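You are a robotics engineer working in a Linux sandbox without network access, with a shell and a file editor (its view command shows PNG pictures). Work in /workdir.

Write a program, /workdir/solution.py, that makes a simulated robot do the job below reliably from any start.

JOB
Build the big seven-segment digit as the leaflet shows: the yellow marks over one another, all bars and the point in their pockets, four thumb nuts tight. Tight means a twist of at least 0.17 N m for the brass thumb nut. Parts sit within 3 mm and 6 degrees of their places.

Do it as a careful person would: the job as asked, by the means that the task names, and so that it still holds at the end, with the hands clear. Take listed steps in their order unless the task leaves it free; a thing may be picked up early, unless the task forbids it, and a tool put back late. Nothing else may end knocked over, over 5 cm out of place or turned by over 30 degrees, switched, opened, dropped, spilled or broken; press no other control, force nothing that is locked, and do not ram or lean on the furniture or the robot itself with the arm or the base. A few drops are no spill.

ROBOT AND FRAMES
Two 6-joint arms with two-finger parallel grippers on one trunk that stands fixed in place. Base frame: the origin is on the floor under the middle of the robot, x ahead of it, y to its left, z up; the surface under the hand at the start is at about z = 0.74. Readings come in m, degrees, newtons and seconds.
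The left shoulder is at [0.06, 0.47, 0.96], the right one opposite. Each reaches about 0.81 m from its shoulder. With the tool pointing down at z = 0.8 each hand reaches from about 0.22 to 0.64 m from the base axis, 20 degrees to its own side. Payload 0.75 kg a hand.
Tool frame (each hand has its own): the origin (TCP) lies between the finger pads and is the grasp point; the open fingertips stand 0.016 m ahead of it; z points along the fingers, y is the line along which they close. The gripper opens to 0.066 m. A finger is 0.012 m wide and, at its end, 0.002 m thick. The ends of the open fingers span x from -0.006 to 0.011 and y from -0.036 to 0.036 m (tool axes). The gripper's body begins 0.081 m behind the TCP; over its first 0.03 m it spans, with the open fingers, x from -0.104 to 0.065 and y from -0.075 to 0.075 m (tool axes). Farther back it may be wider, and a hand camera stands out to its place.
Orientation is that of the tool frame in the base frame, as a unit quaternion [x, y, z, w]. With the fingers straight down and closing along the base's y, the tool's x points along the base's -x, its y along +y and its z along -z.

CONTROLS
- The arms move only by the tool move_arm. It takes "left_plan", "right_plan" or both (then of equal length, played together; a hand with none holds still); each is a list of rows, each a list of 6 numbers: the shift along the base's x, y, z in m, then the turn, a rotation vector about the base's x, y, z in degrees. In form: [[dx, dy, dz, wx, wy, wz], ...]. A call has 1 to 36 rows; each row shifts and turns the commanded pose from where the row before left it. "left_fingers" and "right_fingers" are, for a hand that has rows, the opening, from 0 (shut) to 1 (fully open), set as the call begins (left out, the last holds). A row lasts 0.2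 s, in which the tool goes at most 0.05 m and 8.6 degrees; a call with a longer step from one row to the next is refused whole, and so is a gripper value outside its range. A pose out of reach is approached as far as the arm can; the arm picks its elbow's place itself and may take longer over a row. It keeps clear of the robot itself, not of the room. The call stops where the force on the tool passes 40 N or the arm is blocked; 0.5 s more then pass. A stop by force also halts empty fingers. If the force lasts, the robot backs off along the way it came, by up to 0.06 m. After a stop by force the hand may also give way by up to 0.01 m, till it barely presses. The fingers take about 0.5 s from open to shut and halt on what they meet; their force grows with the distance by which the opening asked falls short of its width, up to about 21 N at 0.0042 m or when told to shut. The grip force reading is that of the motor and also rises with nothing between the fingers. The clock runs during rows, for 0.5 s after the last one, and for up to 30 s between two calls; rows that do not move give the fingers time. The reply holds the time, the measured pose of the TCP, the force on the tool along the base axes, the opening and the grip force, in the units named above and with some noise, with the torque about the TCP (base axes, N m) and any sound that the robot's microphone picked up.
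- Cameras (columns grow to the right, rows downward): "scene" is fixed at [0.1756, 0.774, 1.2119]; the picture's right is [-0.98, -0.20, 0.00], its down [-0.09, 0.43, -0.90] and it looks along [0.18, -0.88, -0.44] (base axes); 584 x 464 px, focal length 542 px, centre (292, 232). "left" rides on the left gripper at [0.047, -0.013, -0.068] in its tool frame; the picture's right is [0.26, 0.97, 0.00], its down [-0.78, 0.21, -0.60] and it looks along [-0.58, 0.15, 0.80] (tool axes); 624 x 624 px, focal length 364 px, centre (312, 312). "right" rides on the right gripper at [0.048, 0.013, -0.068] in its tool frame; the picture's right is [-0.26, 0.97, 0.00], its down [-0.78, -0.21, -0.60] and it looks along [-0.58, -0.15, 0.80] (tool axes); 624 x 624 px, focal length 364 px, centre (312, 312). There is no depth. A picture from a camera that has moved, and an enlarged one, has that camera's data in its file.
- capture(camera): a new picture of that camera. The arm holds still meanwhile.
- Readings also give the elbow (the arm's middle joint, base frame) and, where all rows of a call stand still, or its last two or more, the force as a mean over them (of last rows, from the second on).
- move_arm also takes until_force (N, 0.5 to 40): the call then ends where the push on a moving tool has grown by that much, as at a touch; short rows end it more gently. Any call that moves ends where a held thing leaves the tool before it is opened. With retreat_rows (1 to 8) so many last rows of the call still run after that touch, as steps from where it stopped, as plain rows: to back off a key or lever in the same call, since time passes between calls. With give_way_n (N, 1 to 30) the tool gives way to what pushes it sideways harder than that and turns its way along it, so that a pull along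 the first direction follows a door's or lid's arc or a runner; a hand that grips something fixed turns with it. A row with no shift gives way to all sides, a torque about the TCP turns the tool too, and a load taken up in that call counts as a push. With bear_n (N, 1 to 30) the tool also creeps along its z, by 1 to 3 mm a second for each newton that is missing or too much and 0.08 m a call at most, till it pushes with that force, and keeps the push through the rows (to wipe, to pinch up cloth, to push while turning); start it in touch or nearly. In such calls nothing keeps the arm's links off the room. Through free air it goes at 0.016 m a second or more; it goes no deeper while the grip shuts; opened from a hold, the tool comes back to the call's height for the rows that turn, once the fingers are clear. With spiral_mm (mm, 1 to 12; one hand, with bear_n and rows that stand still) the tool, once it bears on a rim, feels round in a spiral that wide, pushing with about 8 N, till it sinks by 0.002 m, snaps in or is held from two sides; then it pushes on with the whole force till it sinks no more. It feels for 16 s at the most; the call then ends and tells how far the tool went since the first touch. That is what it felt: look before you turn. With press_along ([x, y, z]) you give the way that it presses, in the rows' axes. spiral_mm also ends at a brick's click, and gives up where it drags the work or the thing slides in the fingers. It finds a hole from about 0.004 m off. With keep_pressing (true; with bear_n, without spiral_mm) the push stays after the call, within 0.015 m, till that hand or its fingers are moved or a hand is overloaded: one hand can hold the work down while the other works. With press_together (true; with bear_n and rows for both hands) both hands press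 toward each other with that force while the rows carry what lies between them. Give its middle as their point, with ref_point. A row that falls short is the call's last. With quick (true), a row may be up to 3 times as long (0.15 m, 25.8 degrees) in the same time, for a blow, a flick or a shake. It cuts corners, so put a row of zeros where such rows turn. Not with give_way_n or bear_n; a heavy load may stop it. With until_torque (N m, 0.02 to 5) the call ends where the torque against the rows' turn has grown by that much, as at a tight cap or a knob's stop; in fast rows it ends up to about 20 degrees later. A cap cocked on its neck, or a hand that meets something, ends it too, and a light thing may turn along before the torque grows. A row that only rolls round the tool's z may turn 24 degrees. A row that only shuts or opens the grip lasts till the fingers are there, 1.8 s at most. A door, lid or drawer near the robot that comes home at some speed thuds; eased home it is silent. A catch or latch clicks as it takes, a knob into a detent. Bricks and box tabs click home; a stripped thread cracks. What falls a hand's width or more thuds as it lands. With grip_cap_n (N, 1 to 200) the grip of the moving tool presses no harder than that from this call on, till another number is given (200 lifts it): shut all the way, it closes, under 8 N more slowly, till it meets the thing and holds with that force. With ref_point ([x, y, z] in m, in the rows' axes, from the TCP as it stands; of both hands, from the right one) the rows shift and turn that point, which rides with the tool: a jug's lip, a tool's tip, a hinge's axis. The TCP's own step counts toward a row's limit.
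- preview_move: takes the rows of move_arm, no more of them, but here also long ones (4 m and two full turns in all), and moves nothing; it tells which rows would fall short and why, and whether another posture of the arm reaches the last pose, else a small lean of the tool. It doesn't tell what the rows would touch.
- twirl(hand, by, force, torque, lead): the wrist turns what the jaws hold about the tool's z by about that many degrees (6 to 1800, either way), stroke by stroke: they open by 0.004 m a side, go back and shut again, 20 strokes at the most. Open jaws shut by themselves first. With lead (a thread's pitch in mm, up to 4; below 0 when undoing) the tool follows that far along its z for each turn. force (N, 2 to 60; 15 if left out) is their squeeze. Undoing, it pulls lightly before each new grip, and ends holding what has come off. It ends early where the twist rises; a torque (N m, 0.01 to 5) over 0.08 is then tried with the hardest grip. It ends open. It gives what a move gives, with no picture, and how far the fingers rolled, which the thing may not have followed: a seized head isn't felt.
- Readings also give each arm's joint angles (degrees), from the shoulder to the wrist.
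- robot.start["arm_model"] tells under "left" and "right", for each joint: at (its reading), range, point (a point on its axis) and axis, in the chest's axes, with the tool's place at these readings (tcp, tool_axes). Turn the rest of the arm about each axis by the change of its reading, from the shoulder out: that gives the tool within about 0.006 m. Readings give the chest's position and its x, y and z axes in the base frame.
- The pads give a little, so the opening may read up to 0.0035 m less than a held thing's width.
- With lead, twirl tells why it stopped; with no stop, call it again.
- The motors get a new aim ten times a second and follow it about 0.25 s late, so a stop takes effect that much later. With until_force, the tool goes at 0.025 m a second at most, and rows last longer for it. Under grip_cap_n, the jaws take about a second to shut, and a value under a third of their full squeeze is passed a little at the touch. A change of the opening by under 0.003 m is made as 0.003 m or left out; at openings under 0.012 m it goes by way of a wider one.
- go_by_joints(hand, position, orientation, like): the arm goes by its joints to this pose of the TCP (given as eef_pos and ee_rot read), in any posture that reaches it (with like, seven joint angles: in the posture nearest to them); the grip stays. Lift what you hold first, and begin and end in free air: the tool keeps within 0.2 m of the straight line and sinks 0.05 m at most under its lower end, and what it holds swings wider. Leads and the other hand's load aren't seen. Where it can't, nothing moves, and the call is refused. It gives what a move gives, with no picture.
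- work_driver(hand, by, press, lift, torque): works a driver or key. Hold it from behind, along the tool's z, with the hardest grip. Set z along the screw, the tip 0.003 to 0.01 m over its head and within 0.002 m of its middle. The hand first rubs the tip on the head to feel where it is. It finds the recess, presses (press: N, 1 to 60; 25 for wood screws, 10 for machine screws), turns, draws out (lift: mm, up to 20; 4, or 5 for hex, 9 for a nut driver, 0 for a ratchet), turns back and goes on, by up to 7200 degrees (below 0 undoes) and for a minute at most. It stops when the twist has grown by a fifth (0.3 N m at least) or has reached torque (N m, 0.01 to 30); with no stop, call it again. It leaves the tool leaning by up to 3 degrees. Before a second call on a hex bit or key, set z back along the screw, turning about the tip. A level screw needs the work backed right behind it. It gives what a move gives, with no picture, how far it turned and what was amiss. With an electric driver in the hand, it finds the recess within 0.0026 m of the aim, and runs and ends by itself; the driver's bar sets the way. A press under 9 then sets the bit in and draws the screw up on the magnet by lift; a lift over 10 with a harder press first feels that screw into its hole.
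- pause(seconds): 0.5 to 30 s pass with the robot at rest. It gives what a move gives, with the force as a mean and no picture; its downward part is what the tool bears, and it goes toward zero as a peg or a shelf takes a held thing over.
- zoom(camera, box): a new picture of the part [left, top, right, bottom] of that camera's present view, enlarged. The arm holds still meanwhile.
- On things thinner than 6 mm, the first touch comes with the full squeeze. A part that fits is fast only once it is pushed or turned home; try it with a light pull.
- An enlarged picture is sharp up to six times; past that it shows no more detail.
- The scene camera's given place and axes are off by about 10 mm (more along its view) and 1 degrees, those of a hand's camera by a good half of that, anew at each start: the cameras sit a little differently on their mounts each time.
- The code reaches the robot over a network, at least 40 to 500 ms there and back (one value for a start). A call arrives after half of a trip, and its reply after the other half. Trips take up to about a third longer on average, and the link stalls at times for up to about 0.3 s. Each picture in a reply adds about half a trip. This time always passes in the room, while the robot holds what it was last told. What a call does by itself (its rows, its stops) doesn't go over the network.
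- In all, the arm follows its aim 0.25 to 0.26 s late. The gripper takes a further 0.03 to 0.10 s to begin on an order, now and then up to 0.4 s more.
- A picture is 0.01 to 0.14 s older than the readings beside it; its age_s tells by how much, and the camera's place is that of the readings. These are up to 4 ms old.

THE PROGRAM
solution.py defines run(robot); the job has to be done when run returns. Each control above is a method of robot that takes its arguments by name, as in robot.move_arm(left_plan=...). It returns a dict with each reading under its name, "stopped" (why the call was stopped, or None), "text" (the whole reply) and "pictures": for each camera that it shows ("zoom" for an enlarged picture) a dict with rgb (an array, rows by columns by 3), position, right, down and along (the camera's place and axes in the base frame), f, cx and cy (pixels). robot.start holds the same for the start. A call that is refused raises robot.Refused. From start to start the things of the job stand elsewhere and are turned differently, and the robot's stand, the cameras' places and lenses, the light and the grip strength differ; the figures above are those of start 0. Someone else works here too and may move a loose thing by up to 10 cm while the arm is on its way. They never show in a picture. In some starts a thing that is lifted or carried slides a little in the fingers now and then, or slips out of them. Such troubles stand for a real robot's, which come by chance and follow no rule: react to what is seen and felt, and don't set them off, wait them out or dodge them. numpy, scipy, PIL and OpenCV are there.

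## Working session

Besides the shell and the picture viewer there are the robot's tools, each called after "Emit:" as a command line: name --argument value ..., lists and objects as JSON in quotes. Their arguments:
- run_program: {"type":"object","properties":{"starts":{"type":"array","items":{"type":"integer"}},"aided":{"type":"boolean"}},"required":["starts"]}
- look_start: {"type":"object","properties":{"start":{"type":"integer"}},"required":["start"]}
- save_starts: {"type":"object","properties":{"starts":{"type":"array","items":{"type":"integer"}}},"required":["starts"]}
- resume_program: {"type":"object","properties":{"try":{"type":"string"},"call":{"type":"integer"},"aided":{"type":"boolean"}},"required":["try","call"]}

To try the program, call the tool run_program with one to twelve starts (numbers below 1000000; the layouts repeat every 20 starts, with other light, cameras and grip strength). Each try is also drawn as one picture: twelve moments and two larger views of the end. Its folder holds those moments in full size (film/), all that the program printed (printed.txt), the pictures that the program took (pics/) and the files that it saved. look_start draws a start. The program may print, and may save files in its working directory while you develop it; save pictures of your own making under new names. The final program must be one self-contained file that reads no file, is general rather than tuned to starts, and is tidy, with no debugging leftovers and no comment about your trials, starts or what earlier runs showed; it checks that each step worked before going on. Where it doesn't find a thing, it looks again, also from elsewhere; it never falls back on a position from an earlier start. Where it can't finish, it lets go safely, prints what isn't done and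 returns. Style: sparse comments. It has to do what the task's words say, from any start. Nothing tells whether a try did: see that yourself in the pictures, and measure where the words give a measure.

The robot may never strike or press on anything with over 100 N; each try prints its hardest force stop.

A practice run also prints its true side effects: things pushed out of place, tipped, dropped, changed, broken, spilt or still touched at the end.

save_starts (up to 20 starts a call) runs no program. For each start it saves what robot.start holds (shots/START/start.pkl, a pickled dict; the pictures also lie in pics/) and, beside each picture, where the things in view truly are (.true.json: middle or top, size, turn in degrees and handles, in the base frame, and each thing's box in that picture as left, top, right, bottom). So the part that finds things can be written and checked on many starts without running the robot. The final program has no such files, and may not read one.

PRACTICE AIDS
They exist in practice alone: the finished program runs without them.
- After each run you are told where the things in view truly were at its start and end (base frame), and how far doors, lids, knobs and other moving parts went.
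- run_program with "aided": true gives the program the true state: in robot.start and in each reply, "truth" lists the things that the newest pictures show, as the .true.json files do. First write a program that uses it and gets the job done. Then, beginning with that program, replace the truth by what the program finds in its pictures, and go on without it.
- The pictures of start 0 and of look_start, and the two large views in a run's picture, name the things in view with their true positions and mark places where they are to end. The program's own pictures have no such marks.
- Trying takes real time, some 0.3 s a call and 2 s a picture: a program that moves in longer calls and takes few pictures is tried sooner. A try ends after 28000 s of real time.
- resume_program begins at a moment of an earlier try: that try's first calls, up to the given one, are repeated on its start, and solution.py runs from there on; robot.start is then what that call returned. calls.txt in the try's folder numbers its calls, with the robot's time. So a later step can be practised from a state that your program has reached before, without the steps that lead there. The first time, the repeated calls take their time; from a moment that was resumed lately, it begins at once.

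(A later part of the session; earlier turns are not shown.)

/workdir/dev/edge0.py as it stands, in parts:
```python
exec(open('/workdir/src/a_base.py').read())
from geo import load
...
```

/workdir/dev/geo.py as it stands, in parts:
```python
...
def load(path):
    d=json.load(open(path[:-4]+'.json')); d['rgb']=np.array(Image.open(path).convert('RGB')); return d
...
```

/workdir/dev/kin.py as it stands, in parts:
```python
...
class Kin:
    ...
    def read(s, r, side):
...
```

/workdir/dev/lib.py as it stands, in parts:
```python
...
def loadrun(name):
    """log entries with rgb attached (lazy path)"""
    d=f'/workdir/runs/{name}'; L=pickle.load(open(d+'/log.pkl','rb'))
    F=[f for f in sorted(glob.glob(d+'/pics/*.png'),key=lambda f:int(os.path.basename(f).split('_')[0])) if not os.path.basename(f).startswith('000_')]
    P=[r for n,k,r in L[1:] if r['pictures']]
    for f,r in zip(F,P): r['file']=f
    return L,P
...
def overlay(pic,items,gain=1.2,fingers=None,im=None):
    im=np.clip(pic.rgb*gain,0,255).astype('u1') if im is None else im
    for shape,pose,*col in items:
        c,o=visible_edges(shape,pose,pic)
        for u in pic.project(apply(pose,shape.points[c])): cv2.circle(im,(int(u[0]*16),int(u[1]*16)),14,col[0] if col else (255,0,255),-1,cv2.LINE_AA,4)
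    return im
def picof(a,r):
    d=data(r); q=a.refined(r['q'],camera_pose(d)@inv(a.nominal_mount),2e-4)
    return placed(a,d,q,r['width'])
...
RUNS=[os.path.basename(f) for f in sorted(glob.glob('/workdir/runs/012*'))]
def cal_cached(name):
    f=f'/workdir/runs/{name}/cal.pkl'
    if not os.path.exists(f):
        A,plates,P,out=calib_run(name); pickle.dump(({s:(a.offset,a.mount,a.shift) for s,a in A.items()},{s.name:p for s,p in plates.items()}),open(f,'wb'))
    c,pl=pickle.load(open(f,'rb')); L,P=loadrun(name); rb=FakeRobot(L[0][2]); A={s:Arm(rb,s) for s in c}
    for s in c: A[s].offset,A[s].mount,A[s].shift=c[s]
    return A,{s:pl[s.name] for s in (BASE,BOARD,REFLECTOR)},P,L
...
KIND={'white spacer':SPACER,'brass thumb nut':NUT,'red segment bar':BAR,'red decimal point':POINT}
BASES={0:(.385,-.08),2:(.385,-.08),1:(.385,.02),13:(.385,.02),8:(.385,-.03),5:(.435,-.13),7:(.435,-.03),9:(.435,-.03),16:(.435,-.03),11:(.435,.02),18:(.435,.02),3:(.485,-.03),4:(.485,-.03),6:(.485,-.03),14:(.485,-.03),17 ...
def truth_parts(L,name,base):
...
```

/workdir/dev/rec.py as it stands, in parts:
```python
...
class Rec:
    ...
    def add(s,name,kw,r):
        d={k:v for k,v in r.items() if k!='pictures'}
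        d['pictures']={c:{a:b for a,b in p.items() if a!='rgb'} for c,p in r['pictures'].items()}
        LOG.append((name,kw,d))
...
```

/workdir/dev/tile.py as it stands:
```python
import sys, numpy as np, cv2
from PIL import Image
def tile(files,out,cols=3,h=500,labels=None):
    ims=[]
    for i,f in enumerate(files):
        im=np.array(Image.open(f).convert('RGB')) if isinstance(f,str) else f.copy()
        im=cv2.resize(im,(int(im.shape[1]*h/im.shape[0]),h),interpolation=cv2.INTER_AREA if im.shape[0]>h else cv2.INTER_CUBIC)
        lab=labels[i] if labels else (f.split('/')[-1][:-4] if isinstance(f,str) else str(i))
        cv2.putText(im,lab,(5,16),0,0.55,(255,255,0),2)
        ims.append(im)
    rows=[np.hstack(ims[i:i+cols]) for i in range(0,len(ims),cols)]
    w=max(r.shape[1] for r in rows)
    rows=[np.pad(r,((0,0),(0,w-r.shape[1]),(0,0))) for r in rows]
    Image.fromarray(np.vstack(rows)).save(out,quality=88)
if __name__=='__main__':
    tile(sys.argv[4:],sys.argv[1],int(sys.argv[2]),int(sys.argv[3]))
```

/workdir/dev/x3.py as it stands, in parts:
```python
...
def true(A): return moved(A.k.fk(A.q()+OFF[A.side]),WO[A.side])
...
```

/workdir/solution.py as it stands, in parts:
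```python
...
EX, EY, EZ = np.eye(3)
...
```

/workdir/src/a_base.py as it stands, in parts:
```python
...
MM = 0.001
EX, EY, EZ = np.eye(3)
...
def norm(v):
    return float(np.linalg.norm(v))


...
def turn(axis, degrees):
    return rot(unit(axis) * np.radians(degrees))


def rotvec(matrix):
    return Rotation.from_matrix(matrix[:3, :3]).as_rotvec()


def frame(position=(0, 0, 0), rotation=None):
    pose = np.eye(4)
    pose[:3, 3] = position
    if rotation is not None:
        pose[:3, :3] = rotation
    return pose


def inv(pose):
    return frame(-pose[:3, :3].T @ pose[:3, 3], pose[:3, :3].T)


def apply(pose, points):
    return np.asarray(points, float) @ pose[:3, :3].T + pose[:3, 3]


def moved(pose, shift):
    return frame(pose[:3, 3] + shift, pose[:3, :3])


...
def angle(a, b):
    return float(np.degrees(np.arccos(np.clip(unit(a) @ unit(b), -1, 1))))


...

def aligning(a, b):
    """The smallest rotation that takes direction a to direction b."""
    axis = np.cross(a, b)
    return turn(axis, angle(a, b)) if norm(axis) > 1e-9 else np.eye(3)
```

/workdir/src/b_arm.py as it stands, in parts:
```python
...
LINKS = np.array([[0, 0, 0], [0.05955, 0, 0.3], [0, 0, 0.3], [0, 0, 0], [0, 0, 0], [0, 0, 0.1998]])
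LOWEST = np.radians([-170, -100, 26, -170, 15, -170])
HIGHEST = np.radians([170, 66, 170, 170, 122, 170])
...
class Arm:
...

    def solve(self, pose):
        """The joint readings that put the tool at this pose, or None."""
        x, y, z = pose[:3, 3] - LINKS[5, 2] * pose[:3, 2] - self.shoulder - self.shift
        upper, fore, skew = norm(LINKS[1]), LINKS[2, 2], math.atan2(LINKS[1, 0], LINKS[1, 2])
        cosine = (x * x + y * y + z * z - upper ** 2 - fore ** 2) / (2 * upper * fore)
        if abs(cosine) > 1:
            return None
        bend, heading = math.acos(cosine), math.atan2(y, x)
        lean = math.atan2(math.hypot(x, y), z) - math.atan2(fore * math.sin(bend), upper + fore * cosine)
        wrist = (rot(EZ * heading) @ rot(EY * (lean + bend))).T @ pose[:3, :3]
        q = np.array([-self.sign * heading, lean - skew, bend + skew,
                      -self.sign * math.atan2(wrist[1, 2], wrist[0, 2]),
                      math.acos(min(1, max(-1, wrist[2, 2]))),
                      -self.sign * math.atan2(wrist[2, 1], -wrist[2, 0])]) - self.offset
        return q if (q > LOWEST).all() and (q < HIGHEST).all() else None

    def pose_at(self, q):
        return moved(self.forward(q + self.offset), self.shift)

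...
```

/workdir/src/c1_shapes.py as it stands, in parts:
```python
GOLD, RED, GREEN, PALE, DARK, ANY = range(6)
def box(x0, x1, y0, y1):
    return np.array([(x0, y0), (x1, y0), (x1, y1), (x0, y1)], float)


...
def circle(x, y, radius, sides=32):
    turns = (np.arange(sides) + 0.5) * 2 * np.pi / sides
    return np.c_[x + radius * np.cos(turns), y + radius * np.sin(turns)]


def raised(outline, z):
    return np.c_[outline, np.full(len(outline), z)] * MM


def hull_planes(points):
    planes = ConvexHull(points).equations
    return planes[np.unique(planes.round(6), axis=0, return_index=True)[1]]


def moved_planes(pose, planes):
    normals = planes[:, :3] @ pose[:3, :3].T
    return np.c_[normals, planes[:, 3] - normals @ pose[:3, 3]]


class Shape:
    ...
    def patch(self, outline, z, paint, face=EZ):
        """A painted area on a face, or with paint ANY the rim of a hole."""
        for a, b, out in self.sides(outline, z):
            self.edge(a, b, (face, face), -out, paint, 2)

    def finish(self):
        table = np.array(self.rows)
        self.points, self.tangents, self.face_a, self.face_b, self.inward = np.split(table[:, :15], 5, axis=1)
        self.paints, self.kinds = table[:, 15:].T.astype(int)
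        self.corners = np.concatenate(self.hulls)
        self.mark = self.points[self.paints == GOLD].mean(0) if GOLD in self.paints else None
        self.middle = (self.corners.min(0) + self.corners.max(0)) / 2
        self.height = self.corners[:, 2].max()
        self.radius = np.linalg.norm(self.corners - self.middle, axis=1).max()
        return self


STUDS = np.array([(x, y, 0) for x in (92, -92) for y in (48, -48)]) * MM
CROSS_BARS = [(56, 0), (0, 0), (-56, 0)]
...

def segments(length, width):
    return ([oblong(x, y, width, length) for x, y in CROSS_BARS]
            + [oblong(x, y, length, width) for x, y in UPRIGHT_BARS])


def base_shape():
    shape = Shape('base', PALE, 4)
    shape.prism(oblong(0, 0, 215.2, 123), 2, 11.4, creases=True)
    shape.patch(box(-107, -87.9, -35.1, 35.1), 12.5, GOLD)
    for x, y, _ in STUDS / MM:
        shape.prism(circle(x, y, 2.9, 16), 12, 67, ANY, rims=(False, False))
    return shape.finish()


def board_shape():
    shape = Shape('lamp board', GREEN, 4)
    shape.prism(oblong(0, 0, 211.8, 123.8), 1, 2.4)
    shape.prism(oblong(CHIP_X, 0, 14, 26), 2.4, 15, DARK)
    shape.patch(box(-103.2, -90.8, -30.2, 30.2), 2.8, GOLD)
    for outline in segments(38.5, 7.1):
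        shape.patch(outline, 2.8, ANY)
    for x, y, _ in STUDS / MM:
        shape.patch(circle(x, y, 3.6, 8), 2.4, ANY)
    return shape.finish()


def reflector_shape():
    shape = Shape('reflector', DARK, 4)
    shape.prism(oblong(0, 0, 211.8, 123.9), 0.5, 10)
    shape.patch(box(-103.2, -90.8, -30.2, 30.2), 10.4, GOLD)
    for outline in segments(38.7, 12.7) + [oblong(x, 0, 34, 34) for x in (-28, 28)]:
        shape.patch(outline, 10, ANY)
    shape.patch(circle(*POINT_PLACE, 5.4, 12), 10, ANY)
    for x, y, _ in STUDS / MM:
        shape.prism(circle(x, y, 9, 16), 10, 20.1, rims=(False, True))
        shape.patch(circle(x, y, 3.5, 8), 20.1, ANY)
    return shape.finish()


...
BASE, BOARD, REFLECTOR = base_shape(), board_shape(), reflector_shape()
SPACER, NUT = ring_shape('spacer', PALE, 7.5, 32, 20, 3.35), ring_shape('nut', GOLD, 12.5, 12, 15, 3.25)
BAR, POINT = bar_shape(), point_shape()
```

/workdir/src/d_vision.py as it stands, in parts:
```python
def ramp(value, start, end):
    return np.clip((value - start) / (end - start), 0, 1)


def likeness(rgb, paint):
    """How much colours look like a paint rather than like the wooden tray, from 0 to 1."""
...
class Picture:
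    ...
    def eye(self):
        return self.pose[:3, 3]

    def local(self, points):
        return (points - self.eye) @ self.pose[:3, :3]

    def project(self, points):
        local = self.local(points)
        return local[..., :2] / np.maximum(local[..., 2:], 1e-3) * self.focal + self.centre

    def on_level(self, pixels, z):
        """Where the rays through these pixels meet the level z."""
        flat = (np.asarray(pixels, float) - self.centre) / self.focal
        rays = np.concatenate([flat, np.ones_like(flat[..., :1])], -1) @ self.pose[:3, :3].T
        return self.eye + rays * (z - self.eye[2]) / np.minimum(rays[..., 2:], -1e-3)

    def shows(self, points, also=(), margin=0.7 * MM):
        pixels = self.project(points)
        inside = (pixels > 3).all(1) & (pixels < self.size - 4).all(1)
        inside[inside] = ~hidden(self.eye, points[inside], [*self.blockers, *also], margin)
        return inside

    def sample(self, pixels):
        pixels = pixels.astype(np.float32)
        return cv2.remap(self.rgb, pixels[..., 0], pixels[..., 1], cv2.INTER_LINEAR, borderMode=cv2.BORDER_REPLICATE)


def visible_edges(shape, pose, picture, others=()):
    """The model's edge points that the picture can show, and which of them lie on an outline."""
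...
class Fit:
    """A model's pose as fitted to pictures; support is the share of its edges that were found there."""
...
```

```bash
cd /workdir/dev && cat > v7.py <<'E'
from lib import *
ims=[]
for n in RUNS:
    A,plates,P,L=cal_cached(n); base=plates[BASE]; TP=truth_parts(L,n,base)
    for r in [r for r in P if r['tag']=='survey' and r['side']=='right'][:2]:
        p=picof(A[r['side']],r)
        for sh,c,tl,yw in TP:
            if sh is POINT and p.shows(c[None])[0]:
                u=p.project(c); M=np.array([[6,0,150-6*u[0]],[0,6,150-6*u[1]]]); im=np.clip(cv2.warpAffine(p.rgb,M,(300,300),flags=cv2.INTER_CUBIC)*1.3,0,255).astype('u1')
                pose=frame(c-EZ*.011); ch,o=visible_edges(POINT,pose,p)
                for w in p.project(apply(pose,POINT.points[ch])): cv2.circle(im,tuple(int(x) for x in M@np.r_[w,1]),2,(0,255,255),-1)
                ims.append(im)
    print([ (t['centre'],t.get('size')) for t in L[-1][2]['truth']+L[0][2]['truth'] if 'point' in t['name']][:1])
tile(ims[:12],'../view/a.jpg',4,300)
E
python3 v7.py
```

```text
[([0.634, -0.411, 0.76], [0.014, 0.014, 0.022])]
[([0.57, -0.421, 0.76], [0.014, 0.014, 0.022])]
[([0.482, -0.258, 0.76], [0.014, 0.014, 0.022])]
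[([0.478, -0.373, 0.76], [0.014, 0.014, 0.022])]
[([0.573, -0.393, 0.76], [0.014, 0.014, 0.022])]
[([0.551, -0.37, 0.76], [0.014, 0.014, 0.022])]
```

View /workdir/view/a.jpg

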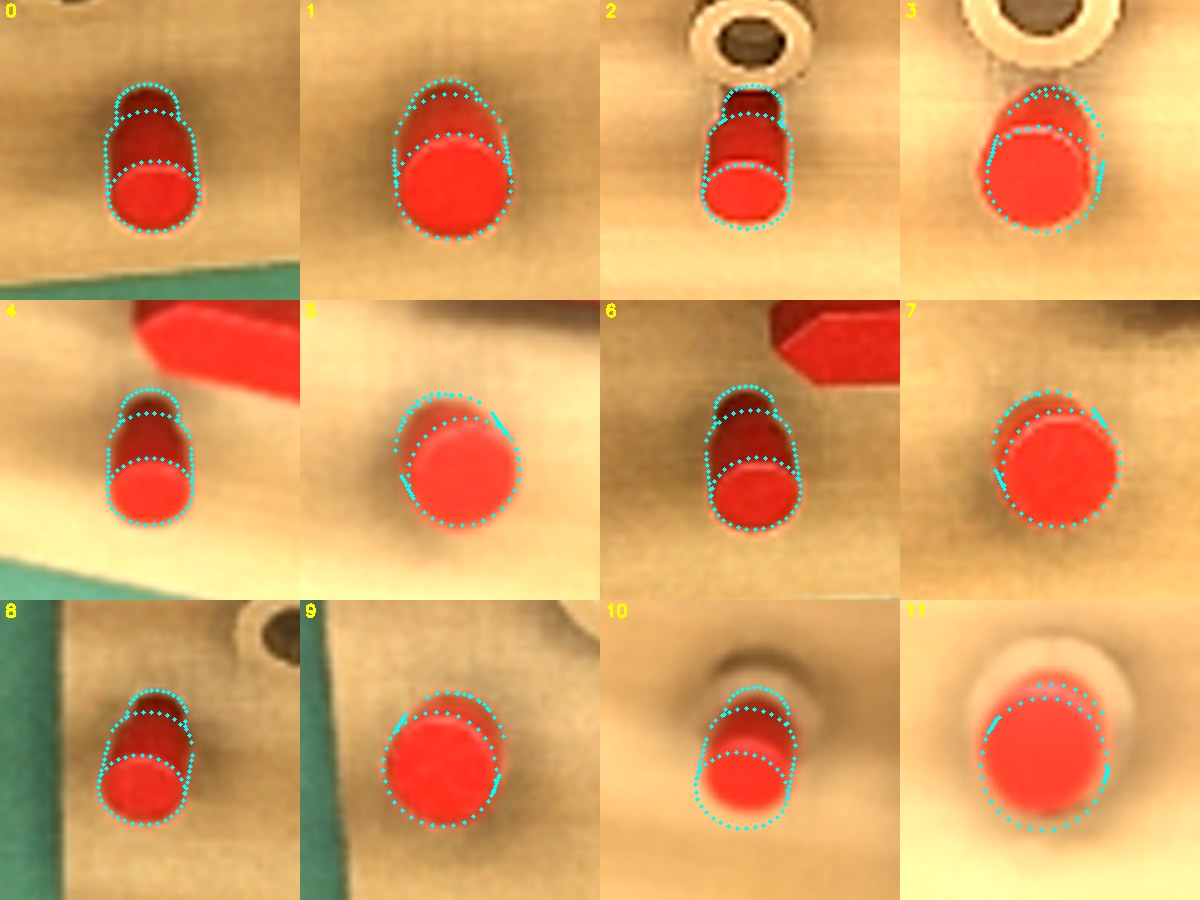

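```bash
cd /workdir/dev && cat > v8.py <<'E'
from lib import *
ims=[]
for n in RUNS[:4]:
    A,plates,P,L=cal_cached(n); base=plates[BASE]
    ys,xs=np.meshgrid(np.arange(.62,-.62,-.001),np.arange(.30,-.2,-.001))
    pts=apply(base,np.c_[xs.ravel(),ys.ravel(),0*xs.ravel()]); out=np.zeros(xs.shape+(3,)); best=np.full(xs.shape,9.)
    for r in P:
        if r['tag'] not in('survey','cal'): continue
        p=picof(A[r['side']],r); u=p.project(pts); ok=(u>2).all(1)&(u<621).all(1)&(p.local(pts)[:,2]>.02)
        col=p.sample(u.reshape(xs.shape+(2,))); ok&=(u[:,1]<330)|(col.mean(2).ravel()>70)
        c=np.where(ok,np.linalg.norm((pts-p.eye)[:,:2],axis=1),9).reshape(xs.shape); m=c<best; out[m]=col[m]; best[m]=c[m]
    im=out.astype('u1')
    cv2.rectangle(im,(620-385,300-125),(620+385,300+125),(255,0,255),1)
    ims.append(im)
tile(ims,'../view/a.jpg',1,400)
E
python3 v8.py
```

```text
(no output)
```

View /workdir/view/a.jpg

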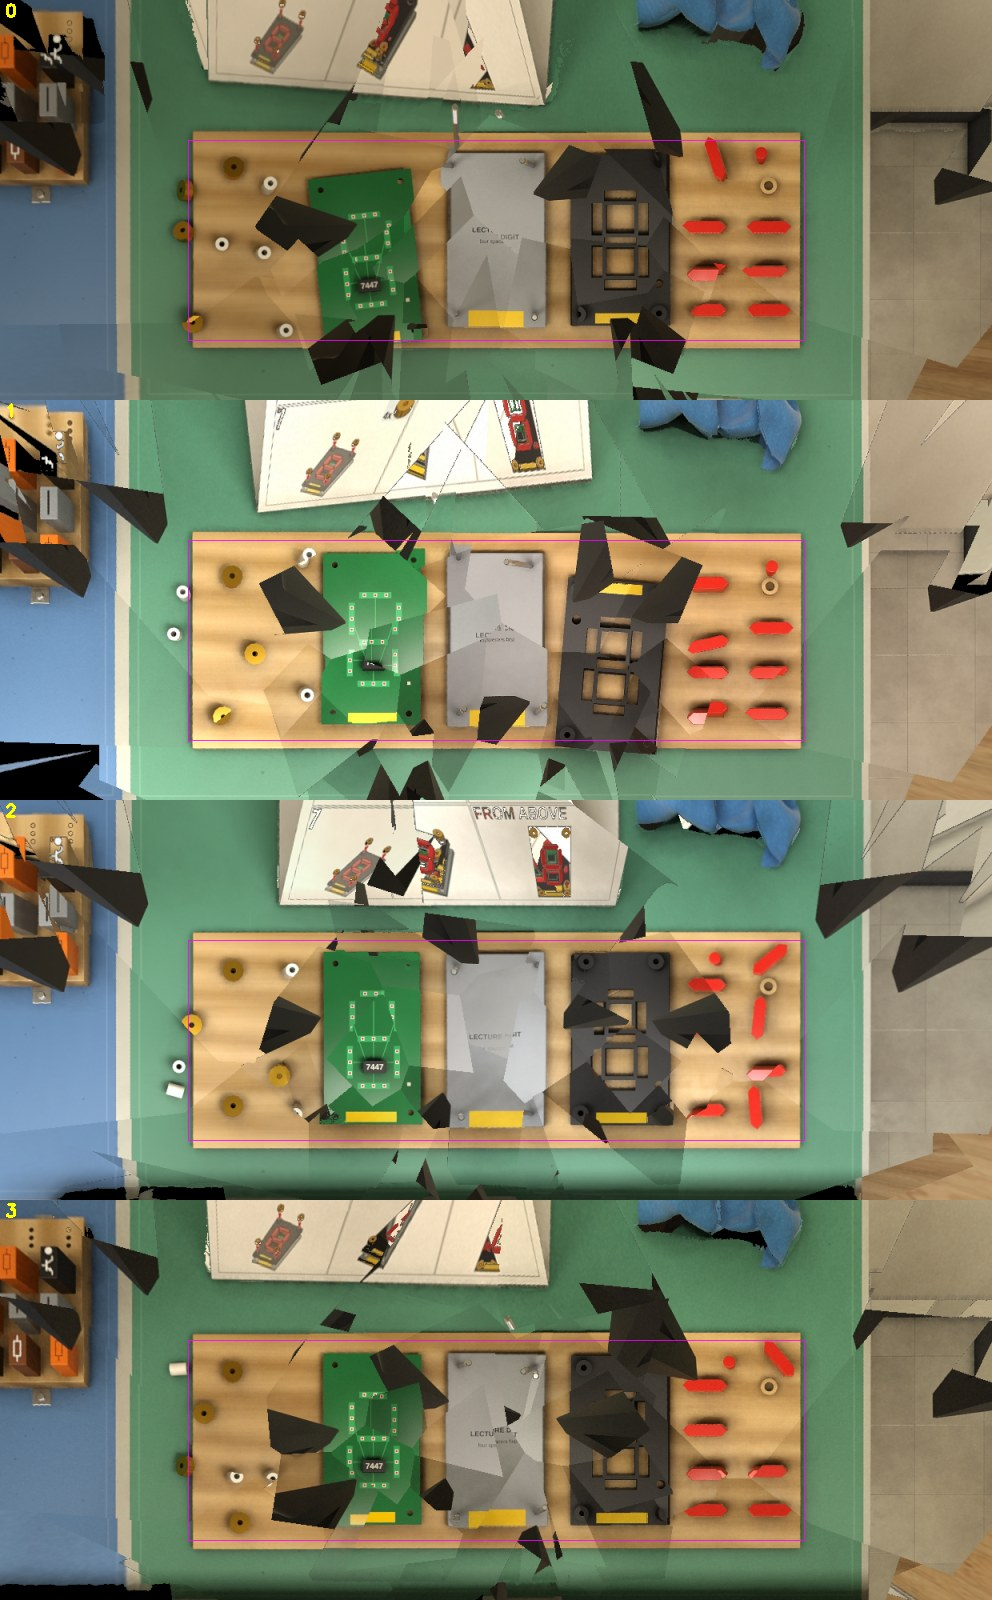

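```bash
cd /workdir/dev && cat > v9.py <<'E'
from lib import *
seen=set()
for s in range(20):
    for f in glob.glob(f'/workdir/shots/{s}/**/*.true.json',recursive=True):
        d=json.load(open(f)); d=d if isinstance(d,list) else d.get('things',d)
        for t in d:
            if t['name'] not in KIND and 'board' not in t['name'] and 'reflector' not in t['name'] and (s,t['name']) not in seen:
                seen.add((s,t['name']))
                if s<6: print(s,t['name'],np.array(t['centre'])-[*BASES[s],0],t.get('size'),t.get('yaw'),t.get('tilt'))
print(set(n for s,n in seen))
E
python3 v9.py | head -30
```

```text
set()
```

```bash
cd /workdir/dev && ls ../shots/0 ../pics | head -20; cat > v9.py <<'E'
from lib import *
seen=set()
for n in RUNS:
    L,P=loadrun(n); s=int(n.split('start')[1])%20
    for _,k,r in L:
        for t in r.get('truth',[]):
            if t['name'] not in KIND and 'board' not in t['name'] and 'reflector' not in t['name'] and (s,t['name']) not in seen:
                seen.add((s,t['name'])); print(s,t['name'],np.array(t['centre'])-[*BASES[s],0],t.get('size'),t.get('yaw'),t.get('tilt'))
E
python3 v9.py | head -12; grep -h -i -m2 leaflet ../runs/012_start21/*.txt ../runs/012_start21/*.json 2>/dev/null | head -3 | cut -c1-300; ls ../runs/012_start21
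```

```text
../pics:

../shots/0:
pics
start.pkl
cal.pkl
calls.txt
film
film.png
log.pkl
pics
printed.txt
solution.py
```

```bash
cd /workdir/dev && cat > v9.py <<'E'
from lib import *
ims=[]
for n in RUNS[:3]:
    A,plates,P,L=cal_cached(n); base=plates[BASE]
    for r in P:
        p=picof(A[r['side']],r)
        pts=np.array([(x,y,z) for x,z in ((.18,-.009),(.38,.26)) for y in (-.12,.28)])
        if p.shows(apply(base,[[.25,.08,.1],[.3,-.1,.15]])).any():
            ims.append(p.rgb.astype('u1')); print(n,r['file'][-14:],p.eye-base[:3,3])
tile(ims[:6],'../view/a.jpg',3,400)
c=np.array([.1756,.774,1.2119]); r,d,a=np.array([-.98,-.2,0]),np.array([-.09,.43,-.9]),np.array([.18,-.88,-.44])
j=json.load(open('/workdir/start0/pics/000_scene.json')); r,d,a=[np.array(j[k]) for k in('right','down','along')]
def ray(u,v): return a+r*(u-292)/542+d*(v-232)/542
for uv in ((205,222),(97,335)):
    w=ray(*uv); print('foot',c+w*(.745-c[2])/w[2]-[.385,-.08,0])
w=ray(135,91)
for y in (-.16,-.2,-.24): print('top',c+w*(y-c[1])/w[1]-[.385,-.08,0])
E
python3 v9.py | tail -8
```

```text
012_start21 /082_right.png [-0.13 -0.35  0.31]
012_start21 /085_right.png [ 0.03 -0.34  0.29]
012_start21 /093_right.png [ 0.02 -0.11  0.22]
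foot [ 0.17 -0.09  0.74]
foot [0.19 0.3  0.74]
top [ 0.28 -0.08  1.01]
top [ 0.3  -0.12  1.  ]
top [ 0.32 -0.16  0.99]
```

```bash
cd /workdir && cat dev/x7.py; cat runs/011_start29/printed.txt | cut -c1-220 | head -30; python3 dev/tile.py view/a.jpg 4 400 runs/006_start0/pics/0{45,49,55,64,73,77,83,86}_*.png
```

```text
PLAY[:]=np.radians([0.2,0.35,0.35,0.05,0.03,0.2])
def nud(A,e,at,stick,gain,dz):
    w=np.r_[1,1,1,np.full(3,.04)]
    J=A.jacobian(A.q+A.offset,at)
    S=np.r_[J*w[:,None],np.diag(stick)]
    ch=gain*np.linalg.lstsq(S,np.r_[e*w,np.zeros(6)],rcond=None)[0]+np.linalg.solve(J,[0,0,dz,0,0,0])
    A.send([A.command+ch])
def main(robot):
    L=Arm(robot,'left'); R=Arm(robot,'right')
    at=np.array([0,0,.02])
    for A,B,s in ((L,R,1),(R,L,-1)):
        B.through([B.solve(frame((.25,-.45*s,1.0),pointing(0)))])
        for n,(p,yaw,pitch) in enumerate((((.30,.33,.88),0,0),((.40,.02,.89),0,0),((.55,-.02,.90),-45,-35),((.50,.0,.90),90,30))):
          for v,(stick,gain) in enumerate((([0]*6,.6),([.15,.02,.15,.003,.003,.001],.6),([.15,.02,.15,.003,.003,.001],.35))):
            T=frame((p[0],p[1]*s,p[2]),pointing(yaw*s,pitch))
            A.through([A.solve(moved(T,[0,0,.06]))]); A.through([A.solve(moved(T,[0,0,.018]))])
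            G=T@frame(at)
            for i in range(22):
                e=gap(G,A.pose@frame(at)); note(err=e.copy(),case=(v,s,n),q=A.q,c=A.command,droop=A.droop)
                h=-e[2]
                if h<-.008: break
                e[2]=0
                nud(A,e,at,stick,gain,-.002)
Traceback (most recent call last):
  File "solution.py", line 259, in run
    try: main(robot)
         ~~~~^^^^^^^
  File "solution.py", line 249, in main
    A.through([A.solve(moved(T,[0,0,.06]))]); A.through([A.solve(moved(T,[0,0,.018]))])
    ~~~~~~~~~^^^^^^^^^^^^^^^^^^^^^^^^^^^^^^^
  File "solution.py", line 183, in through
    before, way = self.q, np.sign(waypoints[-1] - ([self.q] + waypoints)[-2])
                                  ~~~~~~~~~~~~~~^~~~~~~~~~~~~~~~~~~~~~~~~~~~
TypeError: unsupported operand type(s) for -: 'NoneType' and 'float'
```

View /workdir/view/a.jpg

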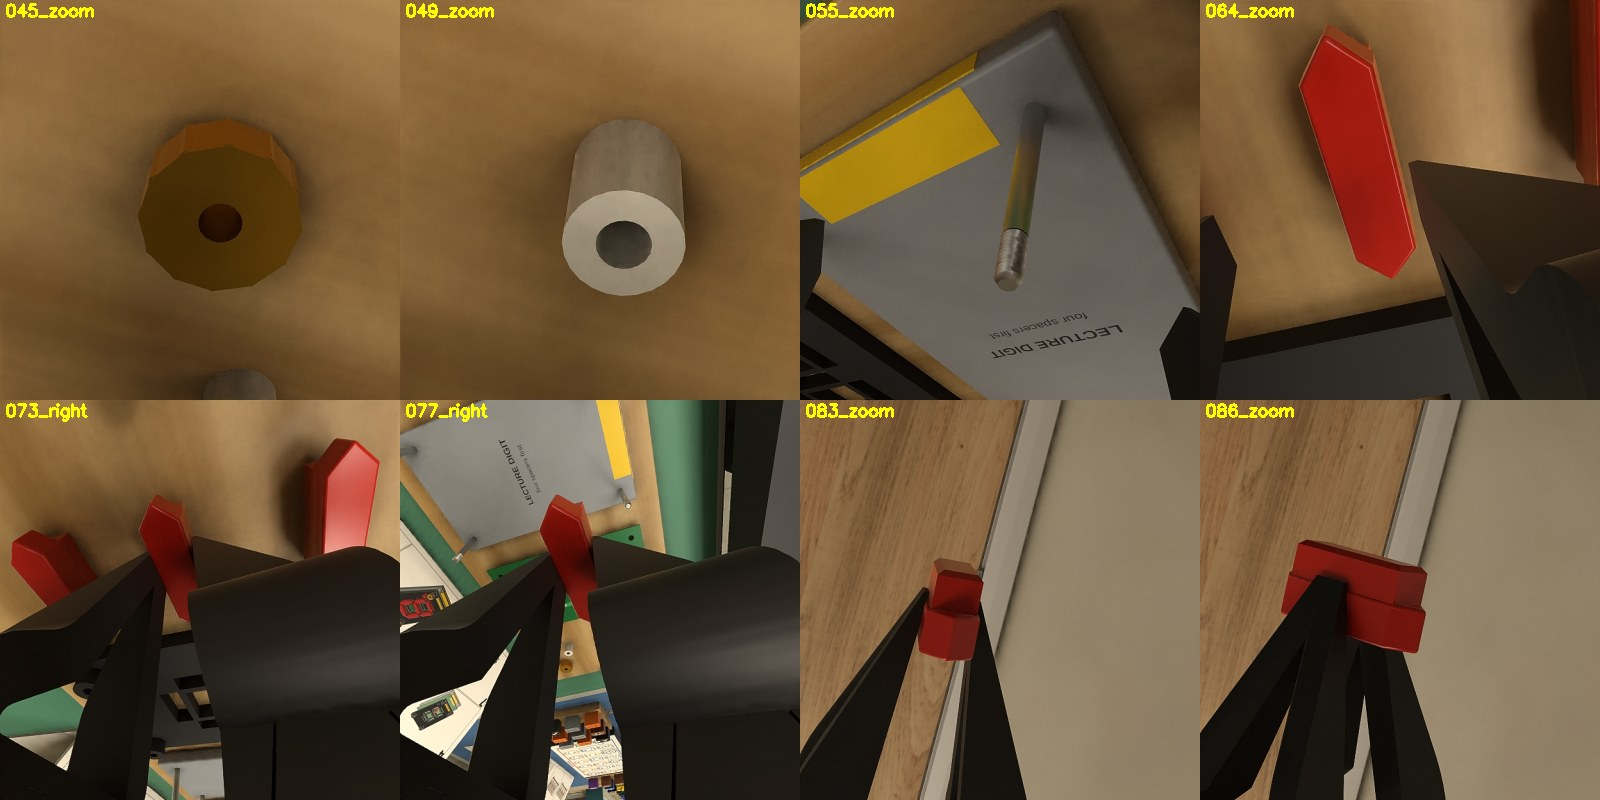

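```bash
cd /workdir
python3 - <<'E'
import re
s=open('src/b_arm.py').read()
a=s.index('    def solve(self, pose):'); b=s.index('    def pose_at(self, q):')
s=s[:a]+'''    def solve(self, poses):
        """The joint readings that put the tool at each pose; not numbers where it is out of reach."""
        x, y, z = np.moveaxis(poses[..., :3, 3] - LINKS[5, 2] * poses[..., :3, 2] - self.shoulder - self.shift, -1, 0)
        upper, fore, skew = norm(LINKS[1]), LINKS[2, 2], math.atan2(LINKS[1, 0], LINKS[1, 2])
        cosine = np.clip((x * x + y * y + z * z - upper ** 2 - fore ** 2) / (2 * upper * fore), -1, 1)
        bend, heading = np.arccos(cosine), np.arctan2(y, x)
        lean = np.arctan2(np.hypot(x, y), z) - np.arctan2(fore * np.sin(bend), upper + fore * cosine)
        wrist = np.swapaxes(spin(2, heading) @ spin(1, lean + bend), -1, -2) @ poses[..., :3, :3]
        q = np.stack([-self.sign * heading, lean - skew, bend + skew,
                      -self.sign * np.arctan2(wrist[..., 1, 2], wrist[..., 0, 2]),
                      np.arccos(np.clip(wrist[..., 2, 2], -1, 1)),
                      -self.sign * np.arctan2(wrist[..., 2, 1], -wrist[..., 2, 0])], -1) - self.offset
        return np.where(((q > LOWEST) & (q < HIGHEST)).all(-1, keepdims=True), q, np.nan)

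'''+s[b:]
open('src/b_arm.py','w').write(s)
s=open('src/a_base.py').read()
s=s.replace('''def rotvec(matrix):''','''def spin(axis, radians):
    """Rotations about the x, y or z axis (0, 1, 2) for a whole array of angles."""
    first, second = (axis + 1) % 3, (axis + 2) % 3
    result = np.zeros(np.shape(radians) + (3, 3))
    result[..., axis, axis] = 1
    result[..., first, first] = result[..., second, second] = np.cos(radians)
    result[..., second, first], result[..., first, second] = np.sin(radians), -np.sin(radians)
    return result


def rotvec(matrix):''')
s=s.replace('''def moved(pose, shift):
    return frame(pose[:3, 3] + shift, pose[:3, :3])
''','''def moved(poses, shift):
    return frame(shift) @ poses
''')
s=s.replace('''def aligning(a, b):''','''def tilt_of(pose):
    return angle(pose[:3, 2], EZ)


def aligning(a, b):''')
s=s.rstrip()+'''


class Trouble(Exception):
    """A step did not work out; the work is looked at again before going on."""
'''
open('src/a_base.py','w').write(s)

s=open('src/c1_shapes.py').read()
s=s.replace('''    def finish(self):
        table''','''    def finish(self, face=()):
        table''')
s=s.replace('''        self.radius = np.linalg.norm(self.corners - self.middle, axis=1).max()
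''','''        self.radius = np.linalg.norm(self.corners - self.middle, axis=1).max()
        cloud = np.concatenate([self.points, *face])
        self.cloud = cloud[np.unique((cloud / self.step / 1.3).round(), axis=0, return_index=True)[1]]
        self.top = self.hulls[0][:, 2].max()
''')
s=s.replace('''def segments(length, width):''','''def plate_face(z, windows=False):
    grid = np.array(list(itertools.product(range(-100, 101, 8), range(-56, 57, 8))))
    return [raised(grid[~(windows & (np.abs(np.abs(grid) - (28, 0)) < 18).all(1))], z)]


def segments(length, width):''')
s=s.replace('''12, 67, ANY, rims=(False, False))
    return shape.finish()''','''12, 68, ANY, rims=(False, False))
    return shape.finish(plate_face(12))''')
s=s.replace('''        shape.patch(circle(x, y, 3.6, 8), 2.4, ANY)
    return shape.finish()''','''        shape.patch(circle(x, y, 3.6, 8), 2.4, ANY)
    return shape.finish(plate_face(2.4))''')
s=s.replace('''        shape.patch(circle(x, y, 3.5, 8), 20.1, ANY)
    return shape.finish()''','''        shape.patch(circle(x, y, 3.5, 8), 20.1, ANY)
    return shape.finish(plate_face(10, windows=True))''')
s=s.rstrip()+'''
PLATES = (BASE, BOARD, REFLECTOR)
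'''
open('src/c1_shapes.py','w').write(s)
E
cat > src/c2_hand.py <<'E'


def block(x0, x1, y0, y1, z0, z1):
    return np.r_[raised(box(x0, x1, y0, y1), z0), raised(box(x0, x1, y0, y1), z1)]


BLADE = [(-3.5, 0, 16), (7.5, 0, 16), (-3.5, 2, 16), (7.5, 2, 16), (19, 5, -36), (19, 24, -36),
         (-27, 6, -48), (-27, 27, -48), (-27, 7, -60), (-27, 28, -60), (19, 7, -60), (19, 28, -60)]
KNUCKLE = [(x, y, z) for x, z in ((17, -33), (28, -43), (28, -54), (20, -81), (-20, -81), (-20, -33)) for y in (6, 28)]
HOUSING = [block(-22, 22, -75, 75, -107, -81), block(22, 65, -30, 30, -97, -70),
           block(-104, 30, -25, 25, -142, -98), block(-40, 40, -45, 45, -240, -107)]
FINGERTIP = np.array([2, 0, 16]) * MM


def finger_hulls(opening):
    return [(np.array(part) * MM + EY * opening / 2) * (1, side, 1) for part in (BLADE, KNUCKLE) for side in (1, -1)]


@functools.lru_cache(None)
def finger_solids(opening):
    return [hull_planes(hull) for hull in finger_hulls(opening)]


class Outline:
    """The room that a hand and its load take up, in the tool's frame, with a margin around each piece."""

    def __init__(self, opening, load=()):
        hulls = [*finger_hulls(opening), *HOUSING, *load]
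        margins = np.array([0, 0, 3, 3] + [7] * len(HOUSING) + [0] * len(load)) * MM
        solids = [hull_planes(hull) - (0, 0, 0, margin) for hull, margin in zip(hulls, margins)]
        self.planes, self.firsts = np.concatenate(solids), np.cumsum([0] + [len(solid) for solid in solids[:-1]])
        self.corners, self.margins = np.concatenate(hulls), np.repeat(margins, [len(hull) for hull in hulls])

    def distance(self, points):
        return np.maximum.reduceat(points @ self.planes[:, :3].T + self.planes[:, 3], self.firsts, axis=1).min()
E
cat > src/d2_world.py <<'E'


TABLE, TRAY = 0.740, 0.749
TRAY_HALF = np.array([135, 380]) * MM
TRAY_RIM = np.array([a + (b - a) * share for a, b in itertools.pairwise(raised(box(-135, 135, -380, 380), 0)[[0, 1, 2, 3, 0]])
                     for share in np.linspace(0, 1, 120)])
PLATE_HALF = np.array([107, 62]) * MM


class Thing:
    def __init__(self, shape, pose):
        self.shape, self.pose, self.seat, self.doubts = shape, pose, None, 0

    @property
    def middle(self):
        return apply(self.pose, self.shape.middle)

    @property
    def solids(self):
        return [moved_planes(self.pose, planes) for planes in self.shape.solids]


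class World:
    """Where the things lie, as last seen. A thing with a seat is built in, and moves with the base."""

    def __init__(self):
        self.things = []

    def all(self, *shapes):
        return [thing for thing in self.things if thing.shape in shapes]

    def loose(self, *shapes):
        return [thing for thing in self.all(*shapes) if thing.seat is None]

    @property
    def base(self):
        return self.all(BASE)[0].pose

    def put_base(self, pose):
        for thing in self.things:
            if thing.seat is not None:
                thing.pose = pose @ thing.seat

    def floor(self, points, plates=True):
        """The height of the table, tray or plate under these points."""
        local = apply(inv(self.base), points)
        level = np.where((np.abs(local[..., :2]) < TRAY_HALF).all(-1), TRAY, TABLE)
        for plate in self.all(*PLATES) if plates else ():
            local = apply(inv(plate.pose), points)
            top = points[..., 2] - (local[..., 2] - plate.shape.top) / max(plate.pose[2, 2], 0.5)
            level = np.where((np.abs(local[..., :2]) < PLATE_HALF).all(-1), np.maximum(level, top), level)
        return level

    def solids(self, *but):
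        return [solid for thing in self.things if thing not in but for solid in thing.solids]

    def gauge(self, outline, *but):
        """A function that tells how much room a hand has at a pose: to the things, the table and the leaflet."""
        clouds = [apply(thing.pose, thing.shape.cloud) for thing in self.things if thing not in but]
        cloud, to_base = np.concatenate([apply(self.base, TRAY_RIM), *clouds]), inv(self.base)

        def room(pose):
            corners = apply(pose, outline.corners)
            x, y, z = apply(to_base, corners).T
            leaflet = np.max([0.137 + 0.37 * z - 0.93 * x, np.abs(y - 0.09) - 0.26, z - 0.28], axis=0)
            neighbours = np.maximum(0.49 - y, z - 0.07)
            free = np.min([leaflet, neighbours, corners[:, 2] - self.floor(corners, False)], axis=0) - outline.margins
            near = cloud[((cloud > corners.min(0) - 0.03) & (cloud < corners.max(0) + 0.03)).all(1)]
            return min(free.min(), outline.distance(apply(inv(pose), near)) if len(near) else 0.03)
        return room
E
sed -i '/^TABLE, TRAY = 0.740, 0.749$/d' src/e_plates.py; python3 --version; ls src
```

```text
Python 3.13.15
a_base.py
b_arm.py
c1_shapes.py
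c2_hand.py
d2_world.py
d_vision.py
e_plates.py
f_parts.py
```

```bash
cd /workdir/src && mv c1_shapes.py c_shapes.py && mv c2_hand.py d_outline.py && mv d2_world.py e_world.py && mv d_vision.py f_vision.py && mv e_plates.py g_plates.py && rm f_parts.py && cat > h_parts.py <<'E'


def postures(shape):
    """Orientations in which a small part may be found."""
    def around(tilt, axis, span, step):
        return [turn(EZ, yaw) @ turn(axis, tilt) for yaw in range(0, span, step)]
    if shape is SPACER:
        return [np.eye(3)] + around(90, EY, 180, 15) + around(50, EY, 360, 30)
    if shape is NUT:
        return around(0, EY, 30, 10) + around(90, EY, 180, 20) + around(55, EY, 360, 20) + around(27, EY, 360, 30)
    if shape is POINT:
        return [np.eye(3), turn(EY, 180)] + around(85, EY, 360, 20)
    return around(0, EX, 180, 8) + around(180, EX, 180, 12) + around(88, EX, 360, 12)


def resting(shape, rotation, middle, floor):
    """The pose with the shape's middle over this place and its lowest corner on the floor."""
    lowest = ((shape.corners - shape.middle) @ rotation[2]).min()
    return frame(np.r_[middle[:2], floor - lowest] - rotation @ shape.middle, rotation)


class PaintMap:
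    """A picture's likeness to one paint, at a coarse scale, for matching silhouettes."""
    BORDER = 120

    def __init__(self, picture, paint):
        distance = norm(picture.on_level(picture.size * (0.5, 0.4), TRAY) - picture.eye)
        self.picture, self.zoom = picture, min(1.0, 1500 * min(distance, 0.4) / picture.focal)
        small = cv2.resize(picture.rgb, None, fx=self.zoom, fy=self.zoom, interpolation=cv2.INTER_AREA)
        self.map = np.pad(likeness(cv2.GaussianBlur(small, (3, 3), 0.6), paint), self.BORDER).astype(np.float32)

    def pixels(self, points):
        return (self.picture.project(points) + 0.5) * self.zoom - 0.5 + self.BORDER

    def source(self, pixels):
        return (np.asarray(pixels) - self.BORDER + 0.5) / self.zoom - 0.5

    def outlines(self, shape, pose):
        return [cv2.convexHull(self.pixels(apply(pose, hull)).clip(-9e3, 9e3).astype(np.float32))[:, 0] for hull in shape.hulls]

    def match(self, shape, pose, slack=0):
        """How well the silhouette covers paint and only paint, and the pose moved to where it does so best."""
        outlines = self.outlines(shape, pose)
        low = np.concatenate(outlines).min(0).astype(int) - 4
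        mask = np.zeros(np.minimum(np.concatenate(outlines).max(0).astype(int) + 6 - low, 200)[::-1], np.uint8)
        for outline in outlines:
            cv2.fillConvexPoly(mask, ((outline - low) * 8).astype(np.int32), 1, shift=3)
        (left, top), (height, width) = low - slack, np.array(mask.shape) + 2 * slack
        window = self.map[max(top, 0):top + height, max(left, 0):left + width]
        if window.shape != (height, width):
            return 0.0, pose
        rim = cv2.dilate(mask, np.ones((7, 7), np.uint8)) - cv2.dilate(mask, np.ones((3, 3), np.uint8))
        template = (mask / max(mask.sum(), 1) - 0.8 * rim / max(rim.sum(), 1)).astype(np.float32)
        _, score, _, where = cv2.minMaxLoc(cv2.matchTemplate(window, template, cv2.TM_CCORR))
        middle = apply(pose, shape.middle)
        return score, moved(pose, self.picture.on_level(self.source(self.pixels(middle) + where - slack), middle[2]) - middle)

    def erase(self, shape, pose):
        if self.picture.local(apply(pose, shape.corners))[:, 2].min() > 0.01:
            for outline in self.outlines(shape, pose):
                cv2.fillConvexPoly(self.map, outline.round().astype(np.int32), 0)
                cv2.polylines(self.map, [outline.round().astype(np.int32)], True, 0, 4)


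def fit_resting(world, shape, pictures, guess, leeway, others=()):
    """Fits a part that lies on something: its lowest corner stays at the height that it has in the guess."""
    floor, flat = apply(guess, shape.corners)[:, 2].min(), abs(guess[2, 2]) > 0.995
    fit, tilt = None, 1 if flat else 10
    for reaches in ((leeway, leeway * 0.6, 0.8), (0.8, 0.4, 0.25)):
        fit = Fit(shape, pictures, guess, (6, 6, 0.25, tilt, tilt, 12), reaches, others, start=fit and fit.pose)
        guess = resting(shape, (guess if flat else fit.pose)[:3, :3], apply(fit.pose, shape.middle), floor)
    corners = apply(fit.pose, shape.corners)
    inset = apply(fit.pose, shape.middle + 0.75 * (shape.corners - shape.middle))
    fit.afloat = abs((corners[:, 2] - world.floor(inset)).min())
    return fit


def identify(world, paints, shapes, pixel):
    """The best fit of any of these shapes, in any posture, around a pixel."""
    picture, best = paints.picture, None
    spot = picture.on_level(pixel, TRAY + 0.012)
    spot = picture.on_level(pixel, world.floor(spot) + 0.012)
    for floor in set(world.floor(spot + raised(circle(0, 0, 16, 6), 0)).round(3)):
        guesses = []
        for shape in shapes:
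            for rotation in postures(shape):
                guess = resting(shape, rotation, spot, floor)
                middle = apply(guess, shape.middle)
                guess = moved(guess, picture.on_level(pixel, middle[2]) - middle)
                guesses.append((*paints.match(shape, guess, 24 if shape is BAR else 10), shape))
        guesses = sorted((entry for entry in guesses if entry[0] > 0.3), key=lambda entry: -entry[0])
        upright = [entry for entry in guesses if entry[1][2, 2] > 0.99][:3]
        for _, guess, shape in upright + [entry for entry in guesses[:8] if entry[1][2, 2] < 0.99]:
            fit = fit_resting(world, shape, [picture], guess, 2.5)
            fit.cover = paints.match(shape, fit.pose)[0]
            fit.merit = fit.support + 0.6 * fit.cover + 0.04 * (guess[2, 2] > 0.99) - 0.15 * ramp(fit.afloat, 0.003, 0.008)
            if best is None or fit.merit > best.merit:
                best = fit
    return best


def parts_in(world, picture, shapes):
    """Fits of the loose small parts of these shapes, all of one paint, that the picture shows whole."""
    paints, found = PaintMap(picture, shapes[0].paint), []
    for thing in world.things:
        if thing.seat is not None and thing.shape in shapes:
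            paints.erase(thing.shape, thing.pose)
    tried = np.zeros(paints.map.shape, np.uint8)
    for _ in range(60):
        solid = cv2.morphologyEx((paints.map > 0.5).astype(np.uint8), cv2.MORPH_CLOSE, np.ones((3, 3), np.uint8))
        _, thickness, _, pixel = cv2.minMaxLoc(cv2.distanceTransform(solid, cv2.DIST_L2, 3) * (tried == 0))
        if thickness < 2:
            break
        labels = cv2.connectedComponents(solid)[1]
        blob = labels == labels[pixel[::-1]]
        spot = picture.on_level(paints.source(pixel), TRAY + 0.012)
        pixel_size = picture.local(spot)[2] / picture.focal / paints.zoom
        x, y, _ = apply(inv(world.base), spot)
        if np.ptp(np.argwhere(blob), axis=0).max() * pixel_size > (0.16 if BAR in shapes else 0.08) or abs(x) > 0.24 or abs(y) > 0.52:
            tried[blob] = 1
            continue
        cv2.circle(tried, pixel, int(np.clip(0.011 / pixel_size, 3, 60)), 1, -1)
        fit = identify(world, paints, shapes, paints.source(pixel)) if thickness * pixel_size > 0.003 else None
        if fit and fit.support > 0.55 and fit.cover > 0.4 and fit.matches > 25:
            paints.erase(fit.shape, fit.pose)
            if in_view(picture, apply(fit.pose, fit.shape.middle), fit.shape, fit.pose):
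                found.append(fit)
    return found


def in_view(picture, middle, shape, pose):
    return picture.shows(middle + 1.3 * (apply(pose, shape.corners[::3]) - middle)).all()
E
cd ../dev && cat >> lib.py <<'E'
def world_of(plates):
    W=World(); W.things=[Thing(s,p) for s,p in plates.items()]; W.all(BASE)[0].seat=np.eye(4); return W
E
cat > v6.py <<'E'
from lib import *
ims=[]; t0=time.time(); E=[]
for n in RUNS:
    A,plates,P,L=cal_cached(n); base=plates[BASE]; TP=truth_parts(L,n,base); W=world_of(plates)
    for r in [r for r in P if r['tag']=='survey']:
        p=picof(A[r['side']],r); F=[]
        for shapes in ((SPACER,),(NUT,),(BAR,POINT)): F+=parts_in(W,p,shapes)
        o=[]; hit=set()
        for f in F:
            m=apply(f.pose,f.shape.middle); k=int(np.argmin([norm(t[1]-m) for t in TP])); t=TP[k]; e=norm((t[1]-m)[:2])*1000; tl=angle(f.pose[:3,2],EZ)
            if f.shape in (SPACER,NUT): tl=min(tl,180-tl)
            if e<8: hit.add(k); E.append(e)
            if (e>3.5 or t[0] is not f.shape or abs(tl-t[2])>8) and not(e>30 and f.shape is NUT and f.support>.75): o.append(f'{f.shape.name} e{e:.0f} tilt{tl:.0f}/{t[2]} s{f.support:.2f} c{f.cover:.2f} n{f.matches:.0f}')
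        miss=[t[0].name+str(t[2]) for k,t in enumerate(TP) if k not in hit and p.shows(t[1]+np.array([[0,0,0],[.03,0,0],[-.03,0,0],[0,.03,0],[0,-.03,0]])).all()]
        if o or miss: print(n[9:],r['side'][0],len(F),o,'MISS' if miss else '',miss or ''); ims.append(overlay(p,[(f.shape,f.pose,(0,255,255) if f.shape.paint==RED else (255,0,255)) for f in F],1)[:460])
print(time.time()-t0,np.percentile(E,[50,90,100])); tile(ims[:9],'../view/a.jpg',3,460)
E
python3 v6.py
```

```text
110 l 6 ['nut e1 tilt38/0 s0.78 c0.90 n69'] MISS ['nut0', 'nut27']
110 l 4 [] MISS ['nut54', 'nut27']
110 l 3 ['point e168 tilt71/0 s0.67 c0.47 n47'] MISS ['nut54', 'nut27']
110 r 9 ['nut e116 tilt82/0 s0.59 c0.68 n36', 'nut e88 tilt82/0 s0.61 c0.71 n37'] MISS ['bar0']
135 l 8 ['spacer e90 tilt48/0 s0.65 c0.44 n55', 'nut e192 tilt31/0 s0.72 c0.58 n80', 'bar e273 tilt3/0 s0.66 c0.41 n87']  
135 l 7 ['point e130 tilt61/0 s0.68 c0.56 n50']  
135 r 6 ['nut e88 tilt79/0 s0.57 c0.67 n34'] MISS ['bar0']
21 l 12 ['nut e236 tilt30/0 s0.60 c0.51 n65', 'bar e324 tilt105/0 s0.76 c0.68 n98', 'point e282 tilt83/0 s0.55 c0.61 n40', 'point e184 tilt60/0 s0.72 c0.47 n52', 'point e160 tilt73/0 s0.60 c0.42 n42']  
21 l 3 ['point e164 tilt63/0 s0.74 c0.60 n55']  
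21 l 4 ['nut e67 tilt1/0 s0.75 c0.84 n81']  
21 r 9 ['bar e213 tilt0/0 s0.66 c0.72 n88', 'bar e259 tilt75/0 s0.73 c0.55 n76']  
42 l 6 ['nut e256 tilt38/0 s0.69 c0.61 n75'] MISS ['nut55']
42 l 5 [] MISS ['nut55']
42 r 9 ['nut e117 tilt82/0 s0.57 c0.75 n34']  
63 l 6 ['nut e288 tilt31/0 s0.72 c0.54 n43'] MISS ['nut0']
63 l 2 [] MISS ['nut52']
63 l 3 [] MISS ['nut0', 'nut52']
63 r 9 ['nut e117 tilt82/0 s0.57 c0.67 n34', 'nut e88 tilt81/0 s0.60 c0.75 n36'] MISS ['bar0']
84 l 8 ['bar e289 tilt98/0 s0.56 c0.59 n74'] MISS ['nut0']
84 l 5 ['spacer e106 tilt61/0 s0.60 c0.62 n55']  
84 l 5 ['nut e1 tilt16/0 s0.78 c0.93 n69']  
84 r 8 ['nut e89 tilt82/0 s0.59 c0.72 n40']  
55.810153007507324 [0.82 1.68 2.3 ]
```

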